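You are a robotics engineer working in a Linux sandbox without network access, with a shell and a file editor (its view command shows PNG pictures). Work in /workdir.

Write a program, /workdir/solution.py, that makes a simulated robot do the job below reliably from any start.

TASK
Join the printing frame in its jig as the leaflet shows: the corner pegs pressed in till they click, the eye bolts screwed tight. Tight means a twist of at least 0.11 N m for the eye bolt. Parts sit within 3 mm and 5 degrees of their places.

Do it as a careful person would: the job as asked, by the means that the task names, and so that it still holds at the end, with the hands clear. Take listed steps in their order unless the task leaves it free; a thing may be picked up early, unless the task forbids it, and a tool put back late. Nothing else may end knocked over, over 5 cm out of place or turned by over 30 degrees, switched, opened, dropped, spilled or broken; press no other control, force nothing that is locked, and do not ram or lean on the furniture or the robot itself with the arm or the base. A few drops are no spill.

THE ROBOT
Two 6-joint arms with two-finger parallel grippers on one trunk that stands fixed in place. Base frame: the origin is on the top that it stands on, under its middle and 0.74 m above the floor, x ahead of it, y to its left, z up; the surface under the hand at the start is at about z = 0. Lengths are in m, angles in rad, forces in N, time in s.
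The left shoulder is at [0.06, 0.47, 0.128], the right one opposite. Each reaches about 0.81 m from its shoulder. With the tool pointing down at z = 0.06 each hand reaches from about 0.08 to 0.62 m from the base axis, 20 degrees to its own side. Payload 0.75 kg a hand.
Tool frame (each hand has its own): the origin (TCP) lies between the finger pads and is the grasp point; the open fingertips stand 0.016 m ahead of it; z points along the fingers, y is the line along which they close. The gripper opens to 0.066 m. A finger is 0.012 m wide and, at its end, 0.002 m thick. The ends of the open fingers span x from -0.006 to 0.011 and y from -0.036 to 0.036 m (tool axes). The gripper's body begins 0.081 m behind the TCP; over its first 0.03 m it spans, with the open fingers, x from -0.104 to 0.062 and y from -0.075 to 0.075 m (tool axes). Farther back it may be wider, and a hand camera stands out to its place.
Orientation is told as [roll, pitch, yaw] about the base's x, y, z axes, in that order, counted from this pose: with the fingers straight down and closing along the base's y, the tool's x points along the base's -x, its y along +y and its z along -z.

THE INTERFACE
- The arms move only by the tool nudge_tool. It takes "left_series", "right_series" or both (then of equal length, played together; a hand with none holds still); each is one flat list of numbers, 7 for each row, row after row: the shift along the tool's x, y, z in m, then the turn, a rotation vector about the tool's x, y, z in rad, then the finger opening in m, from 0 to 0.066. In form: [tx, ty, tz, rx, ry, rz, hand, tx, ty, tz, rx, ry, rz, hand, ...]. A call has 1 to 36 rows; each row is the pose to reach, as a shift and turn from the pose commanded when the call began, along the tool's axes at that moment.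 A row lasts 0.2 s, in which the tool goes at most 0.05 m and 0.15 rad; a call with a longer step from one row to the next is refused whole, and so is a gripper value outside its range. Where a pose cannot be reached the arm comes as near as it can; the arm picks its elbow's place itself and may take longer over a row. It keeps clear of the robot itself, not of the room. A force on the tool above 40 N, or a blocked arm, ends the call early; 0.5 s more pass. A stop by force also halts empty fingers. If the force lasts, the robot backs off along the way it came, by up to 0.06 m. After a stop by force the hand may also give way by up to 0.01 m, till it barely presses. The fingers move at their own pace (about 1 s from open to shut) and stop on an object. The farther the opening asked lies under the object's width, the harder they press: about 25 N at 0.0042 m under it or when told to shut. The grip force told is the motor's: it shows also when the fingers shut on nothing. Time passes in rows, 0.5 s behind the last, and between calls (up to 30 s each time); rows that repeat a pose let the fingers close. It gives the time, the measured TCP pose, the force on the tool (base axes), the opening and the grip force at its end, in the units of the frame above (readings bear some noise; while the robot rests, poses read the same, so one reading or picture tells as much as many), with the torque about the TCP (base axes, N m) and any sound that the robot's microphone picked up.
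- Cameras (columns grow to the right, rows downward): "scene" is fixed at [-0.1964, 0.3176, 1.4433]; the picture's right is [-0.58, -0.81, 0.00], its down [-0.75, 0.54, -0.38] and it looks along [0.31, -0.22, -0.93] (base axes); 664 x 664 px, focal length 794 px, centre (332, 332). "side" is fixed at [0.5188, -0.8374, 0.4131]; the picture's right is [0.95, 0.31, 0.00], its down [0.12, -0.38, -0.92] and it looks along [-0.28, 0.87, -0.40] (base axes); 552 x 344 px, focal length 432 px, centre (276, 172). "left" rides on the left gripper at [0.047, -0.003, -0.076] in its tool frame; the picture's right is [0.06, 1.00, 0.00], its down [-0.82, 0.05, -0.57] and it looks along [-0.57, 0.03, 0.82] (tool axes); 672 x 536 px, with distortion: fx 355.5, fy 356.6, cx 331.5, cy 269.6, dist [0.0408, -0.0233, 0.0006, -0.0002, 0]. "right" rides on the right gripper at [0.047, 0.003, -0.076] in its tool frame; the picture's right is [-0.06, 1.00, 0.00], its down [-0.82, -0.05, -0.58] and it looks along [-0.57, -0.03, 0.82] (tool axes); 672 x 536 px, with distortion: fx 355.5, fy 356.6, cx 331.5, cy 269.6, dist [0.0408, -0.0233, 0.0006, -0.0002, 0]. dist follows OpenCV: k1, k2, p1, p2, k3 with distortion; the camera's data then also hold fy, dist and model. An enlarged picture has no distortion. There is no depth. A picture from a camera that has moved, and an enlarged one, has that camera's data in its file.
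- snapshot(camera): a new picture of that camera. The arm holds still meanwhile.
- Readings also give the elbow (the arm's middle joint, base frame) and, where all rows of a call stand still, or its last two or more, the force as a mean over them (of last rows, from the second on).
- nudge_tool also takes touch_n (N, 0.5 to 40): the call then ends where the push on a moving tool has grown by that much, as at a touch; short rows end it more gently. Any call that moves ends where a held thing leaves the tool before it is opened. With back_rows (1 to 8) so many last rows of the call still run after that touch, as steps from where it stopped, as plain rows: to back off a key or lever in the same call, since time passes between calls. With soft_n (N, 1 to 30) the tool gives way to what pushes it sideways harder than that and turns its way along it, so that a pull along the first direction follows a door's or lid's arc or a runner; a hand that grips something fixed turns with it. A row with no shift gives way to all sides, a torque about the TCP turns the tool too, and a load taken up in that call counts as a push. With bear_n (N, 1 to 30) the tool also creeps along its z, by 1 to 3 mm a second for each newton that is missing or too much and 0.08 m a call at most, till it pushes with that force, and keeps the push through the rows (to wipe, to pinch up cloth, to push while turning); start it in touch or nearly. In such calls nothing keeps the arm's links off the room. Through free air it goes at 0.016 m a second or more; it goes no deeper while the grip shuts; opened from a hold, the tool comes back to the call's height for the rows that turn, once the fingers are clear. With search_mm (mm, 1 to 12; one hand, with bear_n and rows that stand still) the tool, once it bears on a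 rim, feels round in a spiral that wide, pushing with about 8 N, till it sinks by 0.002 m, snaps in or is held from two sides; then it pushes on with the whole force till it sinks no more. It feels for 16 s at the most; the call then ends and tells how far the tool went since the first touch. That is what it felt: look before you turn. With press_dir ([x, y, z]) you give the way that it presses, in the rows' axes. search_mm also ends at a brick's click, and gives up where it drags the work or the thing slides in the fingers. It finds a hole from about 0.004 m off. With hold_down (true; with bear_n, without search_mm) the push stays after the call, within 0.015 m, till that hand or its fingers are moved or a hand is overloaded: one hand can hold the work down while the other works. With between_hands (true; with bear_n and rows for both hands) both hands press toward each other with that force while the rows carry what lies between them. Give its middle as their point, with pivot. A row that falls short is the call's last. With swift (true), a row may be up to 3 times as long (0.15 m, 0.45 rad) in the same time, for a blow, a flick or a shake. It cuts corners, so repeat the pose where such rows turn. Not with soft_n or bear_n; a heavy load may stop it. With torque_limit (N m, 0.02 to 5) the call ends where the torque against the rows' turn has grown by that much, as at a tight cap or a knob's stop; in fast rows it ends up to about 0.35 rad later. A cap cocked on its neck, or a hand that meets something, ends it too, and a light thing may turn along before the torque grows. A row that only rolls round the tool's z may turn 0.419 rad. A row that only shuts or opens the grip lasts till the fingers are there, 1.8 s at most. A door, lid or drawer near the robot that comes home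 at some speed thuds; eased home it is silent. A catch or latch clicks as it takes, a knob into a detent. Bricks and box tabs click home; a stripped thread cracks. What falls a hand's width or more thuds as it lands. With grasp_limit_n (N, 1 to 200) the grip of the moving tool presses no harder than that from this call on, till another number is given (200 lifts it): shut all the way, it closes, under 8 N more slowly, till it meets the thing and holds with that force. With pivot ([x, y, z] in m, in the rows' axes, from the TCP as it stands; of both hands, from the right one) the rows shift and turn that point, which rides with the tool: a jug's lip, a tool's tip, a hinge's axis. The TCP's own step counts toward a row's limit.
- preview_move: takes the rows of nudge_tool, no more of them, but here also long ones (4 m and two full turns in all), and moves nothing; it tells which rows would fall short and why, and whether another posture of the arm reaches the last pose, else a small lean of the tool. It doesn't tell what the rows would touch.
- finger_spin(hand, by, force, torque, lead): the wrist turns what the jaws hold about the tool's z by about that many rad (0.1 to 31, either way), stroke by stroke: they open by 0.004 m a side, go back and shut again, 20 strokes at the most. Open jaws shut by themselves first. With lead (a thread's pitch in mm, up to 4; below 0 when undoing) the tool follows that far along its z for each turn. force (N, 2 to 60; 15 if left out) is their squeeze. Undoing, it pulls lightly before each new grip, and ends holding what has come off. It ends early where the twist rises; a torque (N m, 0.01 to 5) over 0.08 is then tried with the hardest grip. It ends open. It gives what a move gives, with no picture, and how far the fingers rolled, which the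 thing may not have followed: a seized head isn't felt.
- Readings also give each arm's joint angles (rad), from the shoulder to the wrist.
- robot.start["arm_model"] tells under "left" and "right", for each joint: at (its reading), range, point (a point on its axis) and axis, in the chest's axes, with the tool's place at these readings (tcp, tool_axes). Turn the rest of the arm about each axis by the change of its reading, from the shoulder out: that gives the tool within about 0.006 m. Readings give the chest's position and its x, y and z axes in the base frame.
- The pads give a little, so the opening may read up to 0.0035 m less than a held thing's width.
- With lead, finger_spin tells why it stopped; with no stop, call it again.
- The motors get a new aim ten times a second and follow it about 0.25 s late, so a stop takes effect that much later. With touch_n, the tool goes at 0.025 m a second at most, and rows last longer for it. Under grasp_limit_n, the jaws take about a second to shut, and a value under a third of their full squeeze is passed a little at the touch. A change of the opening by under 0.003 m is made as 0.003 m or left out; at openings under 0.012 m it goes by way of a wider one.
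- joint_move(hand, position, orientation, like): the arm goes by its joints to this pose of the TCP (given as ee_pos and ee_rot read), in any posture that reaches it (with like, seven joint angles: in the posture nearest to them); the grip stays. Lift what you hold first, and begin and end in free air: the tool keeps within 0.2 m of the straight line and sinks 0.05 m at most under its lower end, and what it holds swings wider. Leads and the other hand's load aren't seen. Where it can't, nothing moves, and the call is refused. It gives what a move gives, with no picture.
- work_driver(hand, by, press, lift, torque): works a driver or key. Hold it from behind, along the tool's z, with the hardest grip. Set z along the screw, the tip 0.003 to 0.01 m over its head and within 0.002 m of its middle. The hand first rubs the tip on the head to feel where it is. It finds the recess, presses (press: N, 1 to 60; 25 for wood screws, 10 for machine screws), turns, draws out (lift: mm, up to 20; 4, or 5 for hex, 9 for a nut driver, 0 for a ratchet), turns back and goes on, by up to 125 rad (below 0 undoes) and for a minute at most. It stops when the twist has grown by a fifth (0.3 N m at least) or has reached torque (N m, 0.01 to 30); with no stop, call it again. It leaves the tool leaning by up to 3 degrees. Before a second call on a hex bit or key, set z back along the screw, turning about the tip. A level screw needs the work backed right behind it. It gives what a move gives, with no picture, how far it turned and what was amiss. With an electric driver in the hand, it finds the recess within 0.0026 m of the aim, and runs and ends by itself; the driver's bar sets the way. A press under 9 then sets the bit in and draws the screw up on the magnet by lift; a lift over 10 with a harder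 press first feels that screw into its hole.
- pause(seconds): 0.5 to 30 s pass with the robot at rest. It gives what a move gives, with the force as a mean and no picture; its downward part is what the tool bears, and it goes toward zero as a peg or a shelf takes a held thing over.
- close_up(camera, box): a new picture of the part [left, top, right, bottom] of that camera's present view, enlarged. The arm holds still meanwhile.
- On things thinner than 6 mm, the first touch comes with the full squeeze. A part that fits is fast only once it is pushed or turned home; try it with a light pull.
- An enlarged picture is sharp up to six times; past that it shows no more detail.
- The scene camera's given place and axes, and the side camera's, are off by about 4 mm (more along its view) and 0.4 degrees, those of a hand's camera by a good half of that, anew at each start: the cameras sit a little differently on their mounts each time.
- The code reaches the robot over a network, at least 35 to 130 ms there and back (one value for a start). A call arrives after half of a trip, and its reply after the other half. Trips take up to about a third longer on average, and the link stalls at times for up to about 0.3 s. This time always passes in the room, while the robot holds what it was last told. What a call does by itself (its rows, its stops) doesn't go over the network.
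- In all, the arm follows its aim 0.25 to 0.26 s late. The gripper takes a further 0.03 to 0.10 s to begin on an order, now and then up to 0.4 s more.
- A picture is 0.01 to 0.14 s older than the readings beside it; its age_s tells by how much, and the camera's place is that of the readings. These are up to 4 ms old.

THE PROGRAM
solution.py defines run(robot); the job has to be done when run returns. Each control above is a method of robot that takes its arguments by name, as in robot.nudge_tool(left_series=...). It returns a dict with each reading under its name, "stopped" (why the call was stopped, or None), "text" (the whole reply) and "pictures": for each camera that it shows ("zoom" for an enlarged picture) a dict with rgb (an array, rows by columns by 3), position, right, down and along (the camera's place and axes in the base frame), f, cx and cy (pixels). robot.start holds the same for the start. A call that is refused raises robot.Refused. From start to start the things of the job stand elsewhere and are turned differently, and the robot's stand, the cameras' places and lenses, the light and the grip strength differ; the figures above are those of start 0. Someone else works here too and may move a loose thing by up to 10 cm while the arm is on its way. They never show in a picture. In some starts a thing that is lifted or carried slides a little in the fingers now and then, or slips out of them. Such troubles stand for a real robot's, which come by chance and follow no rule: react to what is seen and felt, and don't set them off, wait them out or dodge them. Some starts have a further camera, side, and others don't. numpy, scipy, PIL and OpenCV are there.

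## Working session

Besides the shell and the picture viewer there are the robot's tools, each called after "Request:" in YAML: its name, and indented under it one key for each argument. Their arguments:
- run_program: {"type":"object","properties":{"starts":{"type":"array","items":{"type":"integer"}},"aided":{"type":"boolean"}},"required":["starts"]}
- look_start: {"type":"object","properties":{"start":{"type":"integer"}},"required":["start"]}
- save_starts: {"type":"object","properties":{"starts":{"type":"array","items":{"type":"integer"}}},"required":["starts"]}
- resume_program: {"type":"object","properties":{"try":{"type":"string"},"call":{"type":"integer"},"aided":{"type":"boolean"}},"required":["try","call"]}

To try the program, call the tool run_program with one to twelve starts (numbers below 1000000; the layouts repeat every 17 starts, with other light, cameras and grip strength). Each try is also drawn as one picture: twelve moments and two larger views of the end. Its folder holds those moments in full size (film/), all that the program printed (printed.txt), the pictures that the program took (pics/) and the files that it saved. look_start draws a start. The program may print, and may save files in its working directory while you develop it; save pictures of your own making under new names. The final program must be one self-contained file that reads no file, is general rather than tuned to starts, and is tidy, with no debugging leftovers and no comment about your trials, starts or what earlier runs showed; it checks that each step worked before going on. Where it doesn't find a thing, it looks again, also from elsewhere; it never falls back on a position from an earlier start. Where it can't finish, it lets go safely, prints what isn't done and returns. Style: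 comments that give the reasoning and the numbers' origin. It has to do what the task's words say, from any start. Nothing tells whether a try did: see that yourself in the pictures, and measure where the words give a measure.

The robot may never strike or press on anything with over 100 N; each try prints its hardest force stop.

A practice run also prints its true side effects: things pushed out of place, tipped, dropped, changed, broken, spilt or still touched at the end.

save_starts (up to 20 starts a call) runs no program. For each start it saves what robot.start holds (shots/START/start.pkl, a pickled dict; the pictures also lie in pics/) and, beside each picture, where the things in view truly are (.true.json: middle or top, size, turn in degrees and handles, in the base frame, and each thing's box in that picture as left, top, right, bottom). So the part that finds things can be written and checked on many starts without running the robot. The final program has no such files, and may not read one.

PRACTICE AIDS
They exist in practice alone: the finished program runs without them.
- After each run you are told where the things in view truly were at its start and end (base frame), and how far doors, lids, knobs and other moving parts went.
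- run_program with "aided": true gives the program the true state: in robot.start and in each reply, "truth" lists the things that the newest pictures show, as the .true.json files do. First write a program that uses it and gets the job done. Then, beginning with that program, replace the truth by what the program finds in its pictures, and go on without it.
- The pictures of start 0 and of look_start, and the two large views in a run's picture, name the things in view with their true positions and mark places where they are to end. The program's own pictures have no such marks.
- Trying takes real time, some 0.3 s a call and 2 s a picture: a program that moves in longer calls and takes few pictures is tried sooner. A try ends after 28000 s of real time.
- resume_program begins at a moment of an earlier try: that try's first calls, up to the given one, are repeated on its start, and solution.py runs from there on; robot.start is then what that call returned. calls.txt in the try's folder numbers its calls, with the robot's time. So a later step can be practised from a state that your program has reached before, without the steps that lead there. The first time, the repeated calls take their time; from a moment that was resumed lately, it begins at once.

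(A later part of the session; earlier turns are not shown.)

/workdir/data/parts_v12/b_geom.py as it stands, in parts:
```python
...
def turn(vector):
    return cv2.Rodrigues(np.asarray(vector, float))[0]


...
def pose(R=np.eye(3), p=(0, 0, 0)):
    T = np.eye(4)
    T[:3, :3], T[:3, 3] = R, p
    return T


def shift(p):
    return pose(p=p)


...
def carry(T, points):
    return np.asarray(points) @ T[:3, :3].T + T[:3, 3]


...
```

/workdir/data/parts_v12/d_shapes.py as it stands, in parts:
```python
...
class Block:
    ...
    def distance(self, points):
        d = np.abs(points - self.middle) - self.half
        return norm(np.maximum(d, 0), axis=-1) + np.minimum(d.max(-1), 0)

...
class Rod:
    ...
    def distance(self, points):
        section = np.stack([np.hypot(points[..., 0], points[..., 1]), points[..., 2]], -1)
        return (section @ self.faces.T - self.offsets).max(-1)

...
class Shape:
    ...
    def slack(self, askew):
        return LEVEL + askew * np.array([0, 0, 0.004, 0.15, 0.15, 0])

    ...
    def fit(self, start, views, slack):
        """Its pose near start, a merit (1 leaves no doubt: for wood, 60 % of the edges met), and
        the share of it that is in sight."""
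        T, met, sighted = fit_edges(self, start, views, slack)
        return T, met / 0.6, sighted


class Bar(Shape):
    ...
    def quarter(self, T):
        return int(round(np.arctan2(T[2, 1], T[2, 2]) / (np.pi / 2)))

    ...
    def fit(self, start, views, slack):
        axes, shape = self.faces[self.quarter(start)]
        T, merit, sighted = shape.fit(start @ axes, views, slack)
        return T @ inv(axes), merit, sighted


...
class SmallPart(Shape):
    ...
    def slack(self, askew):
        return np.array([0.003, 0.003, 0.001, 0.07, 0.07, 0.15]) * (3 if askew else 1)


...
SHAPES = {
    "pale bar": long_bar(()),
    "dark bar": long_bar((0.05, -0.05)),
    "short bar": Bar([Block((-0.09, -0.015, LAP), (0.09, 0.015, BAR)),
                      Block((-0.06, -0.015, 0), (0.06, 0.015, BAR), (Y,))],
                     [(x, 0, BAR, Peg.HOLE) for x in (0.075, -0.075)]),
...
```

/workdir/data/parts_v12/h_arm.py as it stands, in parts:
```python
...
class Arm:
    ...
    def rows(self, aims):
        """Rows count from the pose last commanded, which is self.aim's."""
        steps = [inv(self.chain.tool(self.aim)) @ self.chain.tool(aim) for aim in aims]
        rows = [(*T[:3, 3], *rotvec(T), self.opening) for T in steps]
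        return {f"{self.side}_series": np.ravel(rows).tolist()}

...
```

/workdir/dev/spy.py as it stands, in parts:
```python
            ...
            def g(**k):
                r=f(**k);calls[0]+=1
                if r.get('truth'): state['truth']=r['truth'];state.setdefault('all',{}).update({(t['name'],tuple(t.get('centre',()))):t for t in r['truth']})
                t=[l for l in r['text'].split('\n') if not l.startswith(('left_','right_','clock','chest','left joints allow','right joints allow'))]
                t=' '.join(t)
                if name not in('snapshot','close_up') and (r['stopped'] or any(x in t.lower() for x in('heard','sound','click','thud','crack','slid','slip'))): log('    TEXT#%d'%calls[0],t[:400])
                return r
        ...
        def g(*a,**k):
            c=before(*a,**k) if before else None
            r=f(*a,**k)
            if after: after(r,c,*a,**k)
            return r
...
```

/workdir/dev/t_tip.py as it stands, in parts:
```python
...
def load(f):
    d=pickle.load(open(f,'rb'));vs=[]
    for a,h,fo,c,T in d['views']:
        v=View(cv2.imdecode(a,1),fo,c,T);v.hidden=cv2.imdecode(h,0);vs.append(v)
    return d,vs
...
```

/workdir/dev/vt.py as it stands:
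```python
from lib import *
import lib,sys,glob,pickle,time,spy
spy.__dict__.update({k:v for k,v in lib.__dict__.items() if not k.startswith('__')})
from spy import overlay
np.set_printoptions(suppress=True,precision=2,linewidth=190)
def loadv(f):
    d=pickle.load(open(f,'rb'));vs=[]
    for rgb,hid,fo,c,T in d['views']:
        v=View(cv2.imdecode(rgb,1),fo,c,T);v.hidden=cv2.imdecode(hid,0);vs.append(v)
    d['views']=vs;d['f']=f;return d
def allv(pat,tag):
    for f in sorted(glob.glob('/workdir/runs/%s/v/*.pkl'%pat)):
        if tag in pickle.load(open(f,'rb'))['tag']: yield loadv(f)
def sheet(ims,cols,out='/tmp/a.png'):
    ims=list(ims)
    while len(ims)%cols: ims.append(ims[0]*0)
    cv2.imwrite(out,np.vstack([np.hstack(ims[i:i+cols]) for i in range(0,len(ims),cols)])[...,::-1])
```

```bash
cd /workdir/dev; sed -n 215,275p parts/d_shapes.py; cat parts/f_locate.py
```

```text
        along, slack, fits = near[:3, 0], self.slack(askew), []
        sight = unit(views[-1].eye - near[:3, 3])
        steps = [np.r_[sight * depth, along * roll + np.cross(Z, along) * pitch]
                 for depth in np.arange(-2, 4) * 0.007
                 for roll in (0, 0.3, -0.3) for pitch in (0, 0.07, -0.07)]
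        for quarter in range(4):
            centred = near @ shift(self.middle) @ pose(turn(X * quarter * np.pi / 2))
            starts = [nudged(centred, step) @ shift(-self.middle) for step in steps]
            T = best_of(self.fit(start, views, slack) for start in starts)[0]
            fits += [self.fit(start, views, slack) for start in self.likenesses(T)]
        return best_of(fits)

    def fit(self, start, views, slack):
        axes, shape = self.faces[self.quarter(start)]
        T, merit, sighted = shape.fit(start @ axes, views, slack)
        return T @ inv(axes), merit, sighted


class Rims:
    """The rims of dark holes, or of screws' heads, given as rows of (x, y, z, radius)."""
    middle = np.zeros(3)

    def __init__(self, circles, dark=True):
        n = circle(40)
        self.rows = np.vstack([np.c_[(x, y, z) + n * radius, np.cross(Z, n), n, [dark] * len(n)]
                               for x, y, z, radius in circles])

    def edges(self, eye):
        return self.rows

    def fit(self, start, views, slack, reach=0.002):
        """The best fit from start, and from up to reach round about it."""
        steps = ground_grid((-reach, -reach), (reach + 0.001, reach + 0.001), 0.002).reshape(-1, 3)
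        return best_of(fit_edges(self, start, views, slack, first=step)
                       for step in sorted(steps, key=norm))


ROUGH, FINE = 0.001, 0.0005  # pixel sizes for seeking and for fitting small parts


class Cutout(View):
    """The part of a view round a point, resampled to cell metres a pixel."""

    def __init__(self, view, middle, radius, cell):
        self.cell, zoom, half = cell, view.scale(middle) * cell, int(radius / cell)
        pixels = view.project(middle) + ground_grid((-half, -half), (half, half), 1)[..., :2] * zoom
        self.seen = view.sample(pixels)[1]
        colours = np.mean([view.sample(pixels + 0.4 * zoom * way[:2])[0] for way in circle(4)], 0)
        super().__init__(colours, view.focal / zoom, (view.centre - pixels[0, 0]) / zoom, view.T)

    def best_shift(self, pattern, template, reach):
        """The shift in pixels at which the template explains most of the pattern, and how much."""
        template = np.float32(template[reach:-reach, reach:-reach])
        gain = (2 * cv2.matchTemplate(np.float32(pattern), template, cv2.TM_CCORR)
                - cv2.matchTemplate(np.float32(self.seen), template ** 2, cv2.TM_CCORR))
        _, best, _, at = cv2.minMaxLoc(gain)
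        return np.subtract(at, reach), best


def revolved(profile, spacing):
    """Rows of [point, normal times area] all over a body of revolution about z."""

# ---------------------------------------------------------------- where a hand really is
# From here on a hand's pose has its origin midway between the fingers' ends, and the room's
# frame is that of the plan view, which lies a centimetre or so off the robot's own.

TIP = shift((0.0025, 0, 0.0167))  # the fingers' ends in the tool frame, from their outline
OFF_AXIS = shift(X * TIP[0, 3])  # from the wrist's roll axis to the middle of the fingers' ends


class Fingers:
    """The two wedge-shaped fingers, as measured from their outline at several openings."""
    middle = np.array([0.0445, 0, -0.0927])  # fits turn about the camera's seat

    def __init__(self, opening):
        self.sides = [(way, Y * way * (opening / 2 - 0.0002)) for way in (1, -1)]

    def edges(self, eye):
        lines = np.array([[(3.5, 0, 0), (-3.5, 0, 0), Z],
                          [(-7.5, 0.7, -7), (-19.3, 4, -39.7), -X],
                          [(6.5, 5.3, -7.8), (13.8, 21.5, -44.3), Y + Z]]) / 1000
        rows = np.vstack([line_edge(a + side, b + side, unit(outward), norm(a - b) / 16)
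                          for way, side in self.sides for a, b, outward in lines * (1, way, 1)])
        return np.c_[rows, np.ones(len(rows))]

    def bodies(self):
        corners = np.array([(5, 0, 0), (-5, 0, 0), (5, 2, 0), (-36, 8.5, -86), (21, 4.5, -45),
                            (16, 27, -55), (24, 40, -75), (0, 40, -90)]) / 1000
        return [corners * (1, way, 1) + side for way, side in self.sides]


class Ground:
    """The bench and the jig's board as the scene camera saw them: a map to find a camera by."""

    def __init__(self, plan, jig):
        self.plan, self.jig = plan, jig

    def board_distance(self, points):
        local = carry(inv(self.jig.T), points)[..., :2]
        return (np.abs(local) - self.jig.shape.solids[0].half[:2]).max(-1)

    def height(self, points):
        return BOARD * (self.board_distance(points) < 0)

    def matches(self, view, cell, reach):
        """Rows of [a point of the ground, its pixel in the view, a 2 x 2 weight]."""
        height = view.eye[2]
        middle, half = (view.eye + view.T[:3, 2] * height)[:2], 0.08 + height
        grid = ground_grid(middle - half, middle + half, cell)
        outside = self.board_distance(grid)
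        grid[outside < 0, 2] = BOARD
        usable = (np.abs(outside - 0.006) > 0.008) & (norm(grid - view.eye, axis=-1) < 4 * height)
        patterns = []
        for source in (self.plan, view):
            colours, seen = source.softened(0.4 * cell * source.focal / source.eye[2]).look_at(grid)
            patterns.append(colours)
            usable &= seen
        rows = []
        grains = [grain(colours, usable) for colours in patterns]
        for i, j, offset, weight in match_patches(*grains, usable, reach):
            seen_at = grid[i, j] + np.r_[offset * cell, 0]
            rows.append(np.r_[grid[i, j], view.project(seen_at), weight.ravel() / cell])
        return np.reshape(rows, (-1, 9))

    def locate(self, view, slack):
        """Correct view.T, which may be off by slack (m at the ground). Gives the pose's
        information matrix, or None if too little of the ground was recognised."""
        start, fine = view.T, max(0.0007, view.eye[2] / 230)
        prior = np.r_[[slack] * 3, [slack / 0.2] * 3]
        passes = [(0.0016, int(slack / 0.0016) + 2)] * int(slack > 0.006) + [(fine, 8), (fine, 3)]
        for cell, reach in passes:
            rows = self.matches(view, cell, reach)
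            if len(rows) < 10:
                break
            points, weight = rows[:, :3], rows[:, 5:].reshape(-1, 2, 2) / 0.12
            for width in np.geomspace(3 * reach, 1.5, 9):
                seen = view.on_plane(rows[:, 3:5], points[:, 2:])
                ray = seen - view.eye
                slide = np.eye(3)[:2] - ray[:, :2, None] / ray[:, 2:, None] * Z
                J = weight @ np.concatenate([slide, np.cross(ray[:, None], slide)], 2)
                miss = (weight @ (points - seen)[:, :2, None])[..., 0]
                w = 0.25 / (1 + (miss ** 2).sum(1) / width ** 2) ** 2  # patches overlap fourfold
                information = np.einsum("n,nki,nkj", w, J, J)
                pull = np.einsum("n,nki,nk", w, J, miss) + gap(view.T, start) / prior ** 2
                view.T = nudged(view.T, np.linalg.solve(information + np.diag(prior ** -2), pull))
            if (norm(miss, axis=1) < 2.5).sum() < 8:
                break
        else:
            return information
        view.T = start
```

```bash
cd /workdir/dev; cat parts/i_look.py; grep -n "def find_fallen" -A45 parts/*.py | head -90
```

```text
# ---------------------------------------------------------------- looking about

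def upright(spot, yaw, tilt=0.0, lean=0.0):
    """A hand's pose. At yaw 0 its camera is toward the robot; tilt lowers the camera's side."""
    return pose(turn(Z * yaw) @ DOWN @ turn(-Y * tilt) @ turn(X * lean), spot)


class Lookout:
    """Keeps track of the things, with the scene camera and both hands."""

    def __init__(self, robot):
        self.robot, self.whole = robot, View.of(robot.start["pictures"]["scene"])
        self.arms = [Arm(robot, side) for side in ("left", "right")]
        self.room = Room([arm.chain.shoulder for arm in self.arms])
        for arm in self.arms:
            arm.room = self.room
            arm.rise(0)  # from here on its aim is known

    def use(self, arm):
        """Only one arm is over the work at a time."""
        for other in self.arms:
            if other is not arm:
                other.fold()

    def scene(self, box, margin):
        """A part of the scene camera's view, enlarged, with the arms and a margin blanked out."""
        view = View.of(self.robot.close_up(camera="scene", box=box.tolist())["pictures"]["zoom"])
        view.T[:3, 3] = self.whole.eye
        for arm in self.arms:
            balls = arm.balls(arm.q)
            view.hide([(x, y, z) + circle(10) * (1.1 * r + margin) for x, y, z, r in balls if r])
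            view.hide([carry(arm.hand, body) for body in Fingers(arm.width).bodies()],
                      int(margin * view.scale(arm.hand[:3, 3])))
        return view

    def scene_of(self, thing):
        """A box of 112 pixels is enlarged six times, which is as far as it stays sharp."""
        size = self.whole.hidden.shape[::-1]
        half = max(56, (thing.shape.radius + 0.02) * self.whole.scale(thing.middle))
        centre = np.clip(self.whole.project(thing.middle), half, np.subtract(size, half))
        return self.scene(np.r_[centre - half, centre + half], 0.0015)

    def views(self, arm, thing):
        """The thing as the hand's camera and the scene camera see it; each mends the other's
        poor sense of depth."""
        return [self.room.sight(view, thing) for view in (arm.look(), self.scene_of(thing))]

    def survey(self):
        """A plan of the whole bench at 0.6 mm a pixel, from nine enlarged pictures.

        Meanwhile the arms swing back behind the bench's edge, inward since a wall may be near.
        """
        self.use(None)
        for arm in self.arms:
            arm.fold(2.7 * arm.inward)
            arm.follow(arm.sweep(np.array([2.7 * arm.inward, 0.2, 1.3, 0, 1.6, 0])))
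        plan = plan_view(self.whole.eye, (-0.06, -0.8), (0.8, 0.86), 0.0006)
        size = np.tile(self.whole.hidden.shape[::-1], 2)
        for corner in itertools.product((0, 0.328, 0.655), repeat=2):
            paste(plan, self.scene(np.r_[corner, np.add(corner, 0.345)] * size, 0.022))
        for arm in self.arms:
            arm.fold()
        return plan

    def hover(self, spot, distance):
        """Point a hand at a spot from that distance, each time from another side. Gives its arm,
        or None where no hand can get there."""
        choices = []
        for arm, yaw, tilt in itertools.product(self.arms, headings(60), (0, -0.35, -0.7)):
            H = upright(spot, yaw, tilt) @ shift(-Z * distance)
            if arm.ease(H) > 0 and self.room.clearance(arm.balls(arm.true.solve(H), OPEN)) > 0.012:
                choices.append((self.room.tries(H) - tilt - min(arm.ease(H), 0.3), arm, H))
        for _, arm, H in sorted(choices, key=lambda choice: choice[0]):
            if arm.permits(H):
                self.room.tried.append(H)
                self.use(arm)
                arm.opening = OPEN
                arm.travel(H)
                return arm

    def recount(self, lost):
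        """Find the things anew, since one has moved; lost has the spots where one was last.
        Until a peg is in, even the bars in the jig may have been knocked out of place."""
        plan, room = self.survey(), self.room
        pinned = any(thing.mounted for thing in room.of_kind("peg"))
        for thing in [thing for thing in room.things if not (thing.mounted and pinned)]:
            view = room.sight(plan, thing)
            T, merit, sighted = thing.shape.fit(thing.T, [view], thing.shape.slack(False))
            if sighted > 0.5 and (merit < 0.75 * min(1, thing.merit)
                                  or norm(carry(T, thing.shape.middle) - thing.middle) > 0.003):
                room.things.remove(thing)
                lost = lost + [thing.middle]
        room.spot(plan)
        self.search(lost)

    def search(self, lost):
        """Look with the hands for what the scene camera doesn't show: twice where a thing was
        last, then round the jig's corners and the other things that may hide it."""
        room = self.room
        corners = carry(room.jig.T, box_corners((-0.1, -0.07, 0), (0.1, 0.07, 0))[::2])
        others = [t.middle for t in room.things if t.kind not in SMALL and not t.mounted]
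        for spot in [*lost, *lost, *corners, *others]:
            with contextlib.suppress(Setback):
                arm = room.lacking() and self.hover(spot * (1, 1, 0), 0.14)
                if arm:
                    view = arm.look()
                    plan = plan_view(view.eye, spot[:2] - 0.2, spot[:2] + 0.2, 0.0006)
                    paste(plan, view)
                    room.spot(plan)

    def calibrate(self, arm):
        """A few looks at the ground with the wrist set differently tell an arm's errors apart."""
        self.use(arm)
        waist = heading(self.room.jig.middle - arm.chain.shoulder)
        looks = (0.36, 0, 0, 0), (0.3, 0.3, 1.4, -0.5), (0.45, 0.2, -0.6, 0.3)
        for out, swing_by, yaw, tilt in looks:
            angle = waist + swing_by * arm.inward
            spot = arm.chain.shoulder * (1, 1, 0) + turn(Z * angle) @ (out, 0, 0.1)
            arm.travel(upright(spot, angle + yaw * arm.inward, tilt))
            arm.look()
parts/g_room.py:163:    def find_fallen(self, tones, kind):
parts/g_room.py-164-        """A bar that lies askew, or with the wrong face up."""
parts/g_room.py-165-        shape, found = SHAPES[kind], []
parts/g_room.py-166-        for poses in (self.poses_by_holes, self.poses_by_strip):
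parts/g_room.py-167-            if all(thing.merit < shape.SURE for thing in found):
parts/g_room.py-168-                fits = [shape.fit(T, [tones.plan], shape.slack(True)) for T in poses(tones, kind)]
parts/g_room.py-169-                found += [Thing(kind, T, merit) for T, merit, _ in fits if merit > 0.95]
parts/g_room.py-170-        return found
parts/g_room.py-171-
parts/g_room.py-172-    def find_small(self, tones):
parts/g_room.py-173-        """The pegs and bolts that are lacking, with doubtful ones."""
parts/g_room.py-174-        plan, wanted, found = tones.plan, self.lacking(), []
parts/g_room.py-175-        taken = plan.covered(self.bodies(things=self.of_kind(*SMALL)), 2) | self.foreign(tones)
parts/g_room.py-176-        spots = small_spots(tones, (plan.hidden == 0) & ~taken)
parts/g_room.py-177-        for askew, kind in itertools.product((False, True), SMALL):
parts/g_room.py-178-            shape = SHAPES[kind]
parts/g_room.py-179-            height = shape.HEAD_HEIGHT + 0.005 * askew
parts/g_room.py-180-            for pixel in spots[kind][:wanted[kind] + 3]:
parts/g_room.py-181-                # Going down the line of sight, it lies where it first comes near a top.
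parts/g_room.py-182-                ray = plan.on_plane(pixel, np.array([[TOP], [0.03], [BAR], [BOARD], [0]]) + height)
parts/g_room.py-183-                mark = ray[(self.relief(ray) > ray[:, 2] - height - 0.001).argmax()]
parts/g_room.py-184-                sure = [t for t in found if t.merit > 1]
parts/g_room.py-185-                if (sum(t.kind == kind for t in sure) < wanted[kind]
parts/g_room.py-186-                        and all(t.distance(mark) > 0.008 for t in sure)):
parts/g_room.py-187-                    near = Thing(kind, shape.lying(mark, 0))
parts/g_room.py-188-                    T, merit, _ = shape.find([self.sight(plan, near)], near.T, askew)
parts/g_room.py-189-                    found.append(Thing(kind, T, merit - 0.08 * askew))
parts/g_room.py-190-        return found
parts/g_room.py-191-
parts/g_room.py-192-    def find_standing(self, plan):
parts/g_room.py-193-        """Pegs and bolts that stand in the frame's holes. An empty hole has a merit under 0.9."""
parts/g_room.py-194-        for hole in self.holes():
parts/g_room.py-195-            kind = "peg" if hole[3] == Peg.HOLE else "bolt"
parts/g_room.py-196-            near = Thing(kind, shift(hole[:3] - Z * SHAPES[kind].ENTRY))
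parts/g_room.py-197-            T, merit, sighted = near.shape.fit_standing(near.T, [self.sight(plan, near)])
parts/g_room.py-198-            if merit * sighted > 1.05:
parts/g_room.py-199-                yield Thing(kind, T, merit)
parts/g_room.py-200-
parts/g_room.py-201-    def spot(self, plan):
parts/g_room.py-202-        """Look in a plan for the things that are lacking."""
parts/g_room.py-203-        tones, known = Tones(plan.without(self.bodies(things=self.fixed), 1)), list(self.things)
parts/g_room.py-204-        wooden = [kind for kind in self.lacking() if kind not in SMALL]
parts/g_room.py-205-        self.adopt(find_wood(tones, self.ground.height, wooden))
parts/g_room.py-206-        for kind in self.lacking().elements():
parts/g_room.py-207-            if kind not in SMALL:
parts/g_room.py-208-                self.adopt(self.find_fallen(tones, kind))
```

```bash
cd /workdir/dev; sed -n 1,162p parts/g_room.py; sed -n 208,240p parts/g_room.py
```

```text
# ---------------------------------------------------------------- what is known of the room

class Setback(Exception):
    """A step didn't work; it may be tried again."""


class Refusal(Setback):
    """The robot has refused a call, and nothing has moved."""


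class Room:
    def __init__(self, shoulders):
        self.jig = self.ground = None
        self.things, self.refuted = [], []
        self.tried = []  # poses at which a hand has gripped or looked; a new try takes another
        self.shunned = []  # spots at which laying a thing down has gone wrong
        self.stands = [Thing("stand", shift(shoulder * (1, 1, 0))) for shoulder in shoulders]
        self.fixed = self.stands + [Thing("mast", pose(turn(-Y * rad(14))))]
        self.low, self.high = np.full(2, -np.inf), np.full(2, np.inf)

    def of_kind(self, *kinds):
        return [thing for thing in self.things if thing.kind in kinds]

    def lacking(self):
        return collections.Counter(STOCK) - collections.Counter(thing.kind for thing in self.things)

    def holes(self):
        """The holes in the frame's top so far, as rows of x, y, z and radius."""
        return [hole for bar in self.things if bar.mounted
                for hole in moved_balls(bar.T, bar.shape.holes) if hole[2] > TOP - LAP / 2]

    def tries(self, H):
        """How often a hand has been at that pose before."""
        return sum(norm(gap(H, T) / np.repeat([0.008, 0.25], 3)) < 1 for T in self.tried
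                   if abs(H[0, 3] - T[0, 3]) < 0.008)

    def bodies(self, above=0.0, things=None):
        """Convex parts of everything, or of these things, as far as they rise above that height.
        The jig's board counts as ground."""
        things = [self.jig] + self.fixed + self.things if things is None else things
        bodies = [body for thing in things for body in thing.bodies()[thing is self.jig:]]
        return [np.maximum(body, (-9, -9, above)) for body in bodies if body[:, 2].max() > above]

    def sight(self, view, thing):
        """The view with what may stand in front of the thing blanked out."""
        points = thing.points[::3]
        steps = np.geomspace(0.004, norm(view.eye - thing.middle), 30)[:, None]
        rays = points + steps[..., None] * unit(view.eye - points)
        others = [t for t in [self.jig] + self.fixed + self.things
                  if t is not thing and (t.distance(rays) < 0.004 + 0.1 * steps).any()]
        # Of a part that stands in a hole it is the head that shows, not the middle.
        head = carry(thing.T, Z * thing.shape.HEAD) if thing.kind in SMALL else thing.middle
        return view.without(self.bodies(max(thing.middle[2], head[2]) + 0.002, others), 1)

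    def chart(self, plan):
        """Learn the fixed things from a plan of the whole bench.

        The camera's told height may be over 1 % off; the spacing of holes and screws shows by how
        much. By that measure things look 2 mm farther away than they are.
        """
        tones, wooden = Tones(plan), [kind for kind in STOCK if kind not in SMALL]
        self.jig = find_jig(tones)
        if self.jig is None or find_leaflet(tones) is None:
            raise Setback("the jig or the leaflet isn't to be seen")
        self.ground = Ground(plan, self.jig)
        for _ in range(2):
            wood, rises = find_wood(tones, self.ground.height, wooden), []
            for rims, T in [(SCREWS, self.jig.T)] + [(Rims(t.shape.holes), t.T) for t in wood]:
                depth = np.r_[unit(plan.eye - T[:3, 3]) * 0.03, 0, 0, 0]
                rises.append(gap(T, rims.fit(T, [plan], np.c_[np.diag(LEVEL), depth])[0])[2])
            plan.T = shift(-Z * (np.median(rises) + 0.002)) @ plan.T
            self.jig.T = SCREWS.fit(self.jig.T, [plan], LEVEL * 2, 0.008)[0]
        self.jig.T = fit_edges(self.jig.shape, self.jig.T, [plan], LEVEL, (0.0015, 0.001, 0.001))[0]
        self.fixed.append(find_leaflet(tones))

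    def finish_chart(self):
        """Whatever else is big is clutter, such as the ink tub."""
        plan = self.ground.plan
        tones, self.ground.plan = Tones(plan), plan.without(self.bodies(), 4)
        # The walls aren't mapped, so the arms stay over the ground that the job's things cover.
        corners = np.vstack(self.bodies(things=self.things + [self.jig]))[:, :2]
        fixed = np.vstack(self.bodies())[:, :2]
        self.low = np.minimum(corners.min(0) - 0.12, fixed.min(0))
        self.high = np.maximum(corners.max(0) + (0.03, 0.12), fixed.max(0) - 0.01)
        for pixel in tones.blobs(self.foreign(tones) & (tones.wood | tones.white), 0.0005, 0.03)[0]:
            spot = plan.on_plane(pixel, 0.07) * (1, 1, 0)
            if spot[0] > 0.3:
                self.fixed.append(Thing("clutter", shift(spot)))

    def foreign(self, tones):
        """Pixels on and near what is neither bench nor known, and is wider than any part (4 cm)."""
        known = tones.plan.covered(self.bodies() + self.jig.bodies(), 8)
        core = ndimage.distance_transform_edt(~tones.green & ~known) > tones.pixels(0.023)
        return ndimage.distance_transform_edt(~core) < tones.pixels(0.028)

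    def relief(self, points, also=()):
        """The height of what lies under or over each of the points, small parts aside."""
        levels = np.arange(0.001, 0.062, 0.002)
        columns = np.multiply(points, (1, 1, 0))[..., None, :] + np.outer(levels, Z)
        near = [thing for thing in (*self.things, *also)
                if thing.kind not in SMALL and thing.distance(columns[..., 15, :]).min() < 0.031]
        inside = np.any([thing.distance(columns) < 0 for thing in (self.jig, *near)], 0)
        return (inside * (levels + 0.001)).max(-1)

    def settled(self, shape, T):
        """The level pose T of a bar, let down and tipped till its middle is as low as it gets."""
        points = carry(T, shape.underside())
        levers = np.c_[np.ones(len(points)), (points - T[:3, 3])[:, :2]]
        up, a, b = linprog(X, -levers, points[:, 2] - self.relief(points), bounds=(-0.7, 0.7)).x
        return pose(swing(Z, (-a, -b, 1)) @ T[:3, :3], T[:3, 3] + Z * up)

    def tipped(self, shape, T):
        """Where a bar comes to lie that is let go at T, standing on one long edge."""
        edge = min(carry(T, shape.corners), key=lambda corner: corner[2])
        foot = *edge[:2], self.ground.height(T[:3, 3])
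        lean = wrap(np.arctan2(T[2, 1], T[2, 2]), np.pi / 2)
        return pose(turn(-lean * T[:3, 0]), foot) @ shift(-edge) @ T

    def poses_by_holes(self, tones, kind):
        """Poses that put a bar's end holes on two that are seen, however it is raised or rolled."""
        faces, wood = SHAPES[kind].faces[::2], tones.wood_of(kind)
        heights = ground_grid((0.012, 0.012), (0.07, 0.07), 0.009).reshape(-1, 3, 1)[:, :2]
        known = [tones.plan.project(carry(t.T, h[:3])) for t in self.things for h in t.shape.holes]
        holes = [hole for hole in find_holes(tones)
                 if all(norm(hole - other) > tones.pixels(0.004) for other in known)]
        for pair in itertools.combinations(holes[:6], 2):
            if wood[tuple(np.linspace(*pair).astype(int).T[::-1])].mean() < 0.7:
                continue
            for (axes, face), z, roll in itertools.product(faces, heights, np.arange(-2, 3) / 4):
                a, b = tones.plan.on_plane(pair, z)
                if abs(norm(a - b) - 2 * face.holes[0, 0]) < 0.002:
                    R = swing((a - b) * (1, 1, 0), a - b) @ turn(Z * heading(a - b))
                    T = pose(R @ turn(X * roll), (a + b) / 2) @ shift(-Z * face.holes[0, 2])
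                    points = carry(T, face.underside())
                    if abs((points[:, 2] - self.relief(points)).min()) < 0.006:
                        yield T @ inv(axes)

    def poses_by_strip(self, tones, kind):
        """Poses that lay a bar on a strip of wood that nothing known accounts for."""
        plan, shape = tones.plan, SHAPES[kind]
        board = plan.covered(self.jig.bodies()[:1], 3) & (plan.hidden == 0)
        # On the jig's board, which is wood as well, it shows as a change since the first plan.
        pixels = ground_grid((0, 0), plan.hidden.shape[::-1], 1)[..., :2]
        before, mapped = self.ground.plan.look_at(plan.on_plane(pixels, BOARD))
        change = blur(np.log((plan.rgb + 8.0) / (before + 8)), 2)
        change = (change - np.median(change[mapped & (plan.hidden == 0)], 0)).mean(-1)
        changed = change < -0.1 if kind == "dark bar" else change > 0.08
        field = np.where(tones.wood_of(kind) & (changed | ~(board & mapped)), 1, -1)
        field *= plan.without(self.bodies(), 2).hidden == 0
        half = shape.corners.max(0) + (0, -0.001, 1)
        T, share = match_stencil(plan, field, 0.02, lambda points: (np.abs(points) < half).all(-1))
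        steps = ground_grid((-3, -2), (4, 3), 1).reshape(-1, 3) * 0.0045 if share > 0.25 else ()
        for (axes, face), step in itertools.product(shape.faces, steps):
            start = T @ shift(step)
            pixel = plan.project(start[:3, 3] + 0.02 * Z)
            for _ in range(2):  # it has to stay where it is seen, however high it lies
                middle = carry(self.settled(face, start), face.middle)
                start = shift(plan.on_plane(pixel, middle[2]) - middle) @ start
            yield self.settled(face, start) @ inv(axes)

                self.adopt(self.find_fallen(tones, kind))
        self.adopt(self.find_standing(plan))
        if any(kind in SMALL for kind in self.lacking()):
            self.adopt(self.find_small(tones))
        for thing in self.things[len(known):]:
            thing.views = [self.sight(plan, thing)]

    def adopt(self, finds):
        """Take the best finds for the lacking things. One counts for less where a closer look
        has shown nothing before."""
        def worth(thing):
            letdowns = sum(t.kind == thing.kind and t.overlaps(thing) for t in self.refuted)
            return thing.merit - 0.2 * letdowns

        for thing in sorted(finds, key=worth, reverse=True):
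            if (self.lacking()[thing.kind] and worth(thing) > 0.5
                    and not any(map(thing.overlaps, self.things))):
                self.things.append(thing)

    def clearance(self, balls, but=(), floor=0.0):
        """The least gap between balls (rows of x, y, z, radius) and anything in the room."""
        points, radii = balls[:, :3], balls[:, 3]
        gaps = [points[:, 2] - floor, (self.high - points[:, :2]).min(1) + 0.02,
                (points[:, :2] - self.low).min(1) + 0.02]
        least = min((g - radii).min() for g in gaps)
        for thing in self.fixed + self.things + [self.jig]:
            near = norm(points - thing.middle, axis=1) - radii < thing.shape.radius + least
            if near.any() and thing not in but:
                least = min(least, (thing.distance(points[near]) - radii[near]).min())
        return least
```

```bash
cd /workdir/dev; cat > t_seam.py <<'E'
from vt import *
import copy
def unseam(sh):
    sh=copy.deepcopy(sh)
    for axes,face in sh.faces[1:]:
        for block in face.solids:
            beyond=block.rows[:,:3]+0.001*(block.rows[:,6:]-Z)
            block.rows=block.rows[face.distance(beyond)>0]
    return sh
NEW={k:unseam(SHAPES[k]) for k in('short bar','dark bar','pale bar')}
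for k in NEW: print(k,[ (sum(len(b.rows) for b in f.solids),sum(len(b.rows) for b in g.solids)) for (_,f),(_,g) in zip(SHAPES[k].faces,NEW[k].faces)])
n=0
for f in sorted(glob.glob('/workdir/runs/%s/v/*.pkl'%sys.argv[1])):
    d=pickle.load(open(f,'rb'))
    if not(d['tag'].startswith('ex') and 'bar' in d['tag']): continue
    k=d['tag'][3:];sh=SHAPES[k]
    if n==0: print(d.keys())
    n+=1
    if n%int(sys.argv[2]): continue
    d=loadv(f);T=d['T'] if 'T' in d else d['T0'];vs=d['views']
    out=[]
    for s in (sh,NEW[k]):
        ms=[]
        for q in range(4):
            c=T@shift(s.middle)@pose(turn(X*q*np.pi/2))@shift(-s.middle)
            low=carry(T,s.corners)[:,2].min()-carry(c,s.corners)[:,2].min()
            c=shift(Z*low)@c
            ms.append(max(s.fit(s.fit(shift(c[:3,:3]@o)@c,vs,s.slack(False))[0],vs,s.slack(False))[1] for o in (0*Y,)))
        out.append(np.array(ms))
    print(f[14:],k,'q',sh.quarter(T),len(vs),out[0],out[1],flush=True)
E
timeout 550 ./py t_seam.py '050_*' 2 | head -120
```

```text
short bar [(134, 134), (166, 129), (178, 178), (164, 129)]
dark bar [(146, 146), (138, 128), (160, 132), (136, 128)]
pale bar [(146, 146), (138, 128), (160, 132), (136, 128)]
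dict_keys(['tag', 'views', 'T', 'T0', 'H', 'w'])
050_start312/v/002.pkl short bar q -1 2 [1.32 0.55 1.23 0.38] [1.63 0.55 1.5  0.38]
050_start312/v/004.pkl short bar q 1 2 [1.27 0.57 1.13 0.53] [1.55 0.57 1.39 0.53]
050_start312/v/006.pkl dark bar q -1 2 [0.37 0.6  0.38 0.52] [0.42 0.6  0.39 0.51]
050_start312/v/008.pkl short bar q 2 2 [1.43 0.45 1.14 0.27] [1.43 0.56 1.14 0.3 ]
050_start312/v/010.pkl short bar q -2 2 [1.39 0.35 1.06 0.54] [1.39 0.42 1.06 0.63]
050_start312/v/012.pkl dark bar q 1 2 [1.65 0.79 1.52 0.76] [1.67 0.8  1.51 0.76]
050_start312/v/014.pkl dark bar q -2 2 [1.64 0.82 1.28 0.42] [1.67 0.85 1.28 0.4 ]
050_start312/v/016.pkl dark bar q -1 2 [1.6  0.43 1.4  0.39] [1.64 0.43 1.44 0.34]
050_start312/v/018.pkl dark bar q 0 2 [1.67 0.77 1.27 0.74] [1.67 0.71 1.23 0.71]
050_start312/v/022.pkl dark bar q 0 2 [1.56 0.48 1.38 0.49] [1.56 0.48 1.38 0.48]
050_start312/v/026.pkl pale bar q 0 2 [1.58 0.8  1.17 0.77] [1.58 0.78 1.09 0.77]
050_start312/v/028.pkl short bar q -1 2 [1.38 0.65 1.16 0.62] [1.67 0.65 1.38 0.62]
050_start312/v/030.pkl short bar q 0 2 [1.17 0.25 0.66 0.44] [1.17 0.3  0.66 0.55]
050_start312/v/032.pkl short bar q 2 2 [0.55 0.34 0.34 0.25] [0.55 0.35 0.34 0.23]
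050_start312/v/034.pkl short bar q 1 2 [0.87 0.28 0.68 0.27] [0.94 0.28 0.52 0.27]
050_start312/v/036.pkl short bar q 1 2 [0.83 0.28 0.69 0.27] [0.91 0.28 0.49 0.27]
050_start312/v/038.pkl short bar q 1 2 [1.37 0.45 1.22 0.41] [1.65 0.45 1.46 0.41]
050_start312/v/040.pkl short bar q 0 2 [1.67 0.46 0.8  0.9 ] [1.67 0.5  0.8  1.09]
050_start312/v/044.pkl short bar q 0 2 [1.64 0.82 1.19 0.46] [1.64 1.04 1.19 0.53]
050_start312/v/046.pkl short bar q 1 2 [1.3  0.46 1.19 0.43] [1.65 0.46 1.47 0.43]
050_start312/v/048.pkl short bar q 0 2 [1.63 0.31 1.02 0.51] [1.63 0.37 1.02 0.62]
050_start312/v/055.pkl short bar q 0 2 [1.53 0.49 0.93 0.52] [1.53 0.64 0.93 0.67]
050_start330/v/002.pkl short bar q -1 2 [1.36 0.86 1.17 0.57] [1.58 0.86 1.4  0.57]
050_start330/v/004.pkl dark bar q 1 2 [1.58 0.57 1.52 0.46] [1.6  0.56 1.51 0.46]
050_start330/v/006.pkl short bar q 1 2 [1.34 0.67 1.17 0.96] [1.56 0.67 1.43 0.96]
050_start330/v/008.pkl short bar q -1 2 [1.41 0.91 1.3  0.54] [1.67 0.91 1.53 0.54]
050_start330/v/010.pkl dark bar q 1 2 [1.62 0.55 1.44 0.56] [1.62 0.55 1.47 0.56]
050_start330/v/012.pkl short bar q 1 2 [1.34 0.78 1.23 0.7 ] [1.67 0.78 1.53 0.7 ]
050_start330/v/016.pkl dark bar q 2 2 [1.63 0.7  1.37 0.93] [1.62 0.67 1.37 0.92]
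050_start330/v/018.pkl dark bar q 1 2 [1.6  0.77 1.54 0.75] [1.63 0.78 1.51 0.75]
050_start330/v/020.pkl dark bar q 0 2 [1.65 0.66 1.15 0.64] [1.65 0.64 1.12 0.63]
050_start330/v/024.pkl dark bar q 0 2 [1.59 0.64 1.32 0.52] [1.59 0.62 1.33 0.5 ]
050_start330/v/028.pkl pale bar q 0 2 [1.62 0.8  1.4  0.78] [1.62 0.79 1.41 0.78]
050_start330/v/030.pkl short bar q 1 2 [1.24 0.53 1.12 0.9 ] [1.53 0.53 1.4  0.9 ]
050_start330/v/032.pkl short bar q 0 2 [1.62 0.45 0.9  0.82] [1.62 0.51 0.9  0.98]
050_start330/v/036.pkl short bar q 0 2 [1.64 0.31 1.07 0.67] [1.64 0.43 1.07 0.92]
050_start330/v/038.pkl short bar q -1 2 [1.34 0.88 1.24 0.54] [1.64 0.88 1.55 0.54]
050_start330/v/040.pkl short bar q 0 2 [1.62 0.47 1.07 0.74] [1.62 0.56 1.07 0.93]
050_start330/v/051.pkl short bar q 0 2 [1.54 0.63 1.26 0.65] [1.54 0.82 1.26 0.83]
050_start331/v/002.pkl short bar q 1 2 [1.41 0.47 1.24 0.87] [1.67 0.47 1.45 0.87]
050_start331/v/004.pkl short bar q -1 2 [1.35 0.7  1.28 0.65] [1.64 0.7  1.57 0.65]
050_start331/v/006.pkl dark bar q -1 2 [1.57 0.53 1.44 0.58] [1.62 0.53 1.47 0.57]
050_start331/v/008.pkl short bar q 2 2 [1.55 0.67 1.09 0.33] [1.55 0.79 1.09 0.35]
050_start331/v/010.pkl short bar q 2 2 [1.43 0.34 0.91 0.55] [1.43 0.34 0.91 0.6 ]
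050_start331/v/012.pkl dark bar q 2 2 [1.62 0.62 1.28 0.74] [1.64 0.62 1.28 0.76]
050_start331/v/014.pkl dark bar q 1 2 [1.58 0.54 1.41 0.52] [1.58 0.54 1.46 0.52]
050_start331/v/016.pkl dark bar q 0 2 [1.54 0.58 1.27 0.55] [1.54 0.55 1.32 0.52]
050_start331/v/020.pkl dark bar q 0 2 [1.55 0.45 1.21 0.44] [1.55 0.45 1.24 0.35]
050_start331/v/024.pkl pale bar q 0 2 [1.55 0.65 1.2  0.65] [1.55 0.65 1.15 0.59]
050_start331/v/028.pkl short bar q 1 2 [1.37 0.5  1.22 0.75] [1.67 0.5  1.44 0.75]
050_start331/v/030.pkl short bar q 1 2 [1.37 0.49 1.19 0.48] [1.67 0.49 1.46 0.48]
050_start331/v/032.pkl short bar q 0 2 [1.66 0.79 1.1  0.76] [1.66 0.99 1.1  0.95]
050_start331/v/036.pkl short bar q 0 2 [1.63 0.72 1.23 0.41] [1.63 0.94 1.23 0.52]
050_start331/v/038.pkl short bar q 1 2 [1.32 0.6  1.23 0.45] [1.66 0.6  1.5  0.45]
050_start331/v/040.pkl short bar q 0 2 [1.64 0.55 1.16 0.3 ] [1.64 0.67 1.16 0.36]
050_start331/v/047.pkl short bar q 0 2 [1.65 0.67 1.04 0.36] [1.65 0.87 1.04 0.64]
050_start333/v/002.pkl dark bar q -1 2 [1.63 0.35 1.39 0.4 ] [1.67 0.35 1.43 0.35]
050_start333/v/004.pkl short bar q -1 2 [1.27 0.99 1.21 0.75] [1.56 0.99 1.49 0.75]
050_start333/v/006.pkl dark bar q -1 2 [1.67 0.51 1.38 0.29] [1.67 0.51 1.39 0.32]
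050_start333/v/008.pkl short bar q -1 2 [1.26 0.72 1.25 0.46] [1.53 0.72 1.52 0.46]
050_start333/v/010.pkl short bar q -1 2 [1.36 0.77 1.2  0.54] [1.65 0.77 1.42 0.54]
050_start333/v/012.pkl short bar q -2 2 [0.43 0.24 0.16 0.26] [0.43 0.25 0.16 0.32]
050_start333/v/014.pkl dark bar q -1 2 [1.6  0.63 1.38 0.65] [1.6  0.63 1.42 0.72]
050_start333/v/016.pkl dark bar q 0 2 [1.56 0.69 1.19 0.69] [1.56 0.72 1.15 0.71]
050_start333/v/020.pkl pale bar q 0 2 [1.63 0.72 1.14 0.64] [1.63 0.7  1.22 0.63]
050_start333/v/024.pkl short bar q 2 2 [1.42 0.58 1.   0.4 ] [1.42 0.65 1.   0.41]
050_start333/v/027.pkl short bar q -2 2 [1.35 0.4  0.98 0.52] [1.35 0.42 0.98 0.6 ]
050_start333/v/030.pkl short bar q 2 2 [1.67 0.93 1.24 0.43] [1.67 1.1  1.24 0.42]
050_start333/v/032.pkl short bar q 1 2 [1.33 0.59 1.15 0.69] [1.58 0.59 1.39 0.69]
050_start333/v/034.pkl short bar q 0 2 [1.67 0.71 1.29 0.4 ] [1.67 0.87 1.29 0.46]
050_start333/v/040.pkl short bar q 0 2 [1.62 0.72 1.13 0.37] [1.62 0.9  1.13 0.26]
050_start333/v/042.pkl short bar q -1 2 [0.42 0.43 0.31 0.44] [0.5  0.43 0.3  0.44]
050_start333/v/044.pkl short bar q -1 2 [1.32 0.7  1.22 0.53] [1.62 0.7  1.52 0.53]
050_start333/v/046.pkl short bar q 0 2 [1.61 0.51 0.83 0.45] [1.61 0.61 0.83 0.55]
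050_start333/v/050.pkl short bar q 0 2 [1.57 0.32 1.   0.55] [1.57 0.49 1.   0.66]
050_start335/v/002.pkl short bar q -1 2 [1.34 0.7  1.13 0.65] [1.59 0.7  1.39 0.65]
050_start335/v/004.pkl short bar q -1 2 [1.31 0.41 1.17 0.47] [1.57 0.41 1.44 0.47]
050_start335/v/006.pkl dark bar q -1 2 [1.62 0.49 1.56 0.44] [1.62 0.49 1.54 0.48]
050_start335/v/008.pkl short bar q -2 2 [1.37 0.36 1.06 0.63] [1.37 0.4  1.06 0.76]
050_start335/v/010.pkl short bar q -2 2 [1.27 0.25 0.99 0.4 ] [1.27 0.25 0.99 0.44]
050_start335/v/012.pkl dark bar q 2 2 [1.47 0.64 1.18 0.68] [1.44 0.62 1.18 0.71]
050_start335/v/014.pkl dark bar q -1 2 [1.54 0.62 1.58 0.71] [1.54 0.62 1.55 0.63]
050_start335/v/016.pkl dark bar q 1 2 [1.61 0.47 1.4  0.36] [1.59 0.38 1.38 0.36]
050_start335/v/018.pkl dark bar q 0 2 [1.61 0.67 1.21 0.7 ] [1.61 0.69 1.18 0.69]
050_start335/v/024.pkl pale bar q 0 2 [1.64 0.63 1.07 0.78] [1.64 0.61 1.34 0.77]
050_start335/v/028.pkl short bar q -2 2 [1.55 0.68 1.18 0.75] [1.55 0.86 1.18 0.95]
050_start335/v/030.pkl short bar q -1 2 [1.3  0.73 1.14 0.39] [1.62 0.73 1.35 0.39]
050_start335/v/032.pkl short bar q 0 2 [1.64 0.66 1.13 0.77] [1.64 0.81 1.13 0.98]
050_start335/v/037.pkl short bar q -2 2 [1.37 0.47 0.94 0.31] [1.37 0.53 0.94 0.33]
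050_start335/v/039.pkl short bar q -1 2 [1.37 0.3  1.2  0.48] [1.63 0.3  1.41 0.48]
050_start335/v/043.pkl short bar q 0 2 [1.64 0.43 1.02 0.29] [1.64 0.53 1.02 0.35]
050_start336/v/002.pkl short bar q 1 2 [1.33 0.65 1.2  0.58] [1.63 0.65 1.47 0.58]
050_start336/v/004.pkl dark bar q 1 2 [1.59 0.45 1.42 0.38] [1.62 0.36 1.43 0.38]
050_start336/v/006.pkl short bar q -1 2 [1.38 0.85 1.21 0.47] [1.62 0.85 1.46 0.47]
050_start336/v/008.pkl short bar q -2 2 [1.62 0.51 1.12 0.51] [1.62 0.63 1.12 0.63]
050_start336/v/010.pkl dark bar q 2 2 [1.63 0.46 1.34 0.53] [1.63 0.44 1.34 0.51]
050_start336/v/013.pkl short bar q -1 2 [1.38 0.91 1.21 0.54] [1.65 0.91 1.44 0.54]
050_start336/v/015.pkl dark bar q 2 2 [1.67 0.39 1.25 0.52] [1.67 0.39 1.25 0.5 ]
050_start336/v/017.pkl dark bar q 1 2 [1.61 0.46 1.35 0.45] [1.62 0.35 1.39 0.45]
050_start336/v/019.pkl dark bar q 0 2 [1.65 0.42 1.06 0.38] [1.65 0.4  1.04 0.39]
050_start336/v/025.pkl pale bar q 0 2 [1.55 0.41 0.95 0.4 ] [1.55 0.39 0.92 0.39]
050_start336/v/029.pkl short bar q 2 2 [1.52 0.72 1.07 0.72] [1.52 0.91 1.07 0.88]
050_start336/v/031.pkl short bar q 1 2 [1.31 0.53 1.21 0.6 ] [1.59 0.53 1.5  0.6 ]
050_start336/v/033.pkl short bar q 1 2 [1.14 0.55 1.11 0.79] [1.4  0.55 1.37 0.79]
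050_start336/v/035.pkl short bar q 0 2 [1.64 0.39 0.96 0.6 ] [1.64 0.46 0.96 0.73]
050_start336/v/039.pkl short bar q 0 2 [1.65 0.31 0.87 0.54] [1.65 0.39 0.87 0.77]
050_start336/v/041.pkl short bar q -1 2 [1.33 0.53 1.19 0.7 ] [1.56 0.53 1.37 0.7 ]
050_start336/v/043.pkl short bar q 0 2 [1.57 0.35 0.96 0.67] [1.57 0.42 0.96 0.82]
050_start336/v/045.pkl short bar q 0 2 [1.61 0.75 0.94 0.65] [1.61 0.98 0.94 0.85]
050_start337/v/001.pkl short bar q 0 2 [1.65 0.44 1.05 0.63] [1.65 0.47 1.05 0.76]
050_start337/v/003.pkl short bar q 0 2 [1.67 0.75 0.96 0.88] [1.67 0.89 0.96 1.08]
050_start337/v/005.pkl dark bar q 1 2 [1.59 0.43 1.44 0.43] [1.6  0.4  1.44 0.43]
050_start337/v/007.pkl short bar q 1 2 [1.27 0.42 1.19 0.71] [1.65 0.42 1.49 0.71]
050_start337/v/009.pkl short bar q 0 2 [1.56 0.79 1.1  0.8 ] [1.56 1.02 1.1  1.03]
050_start337/v/011.pkl dark bar q 1 2 [1.65 0.41 1.43 0.37] [1.65 0.38 1.44 0.37]
050_start337/v/013.pkl short bar q -1 2 [1.32 0.65 1.18 0.47] [1.65 0.65 1.48 0.47]Traceback (most recent call last):
  File "/workdir/dev/t_seam.py", line 30, in <module>
    print(f[14:],k,'q',sh.quarter(T),len(vs),out[0],out[1],flush=True)
    ~~~~~^^^^^^^^^^^^^^^^^^^^^^^^^^^^^^^^^^^^^^^^^^^^^^^^^^^^^^^^^^^^^
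BrokenPipeError: [Errno 32] Broken pipe
Exception ignored on flushing sys.stdout:
BrokenPipeError: [Errno 32] Broken pipe
```

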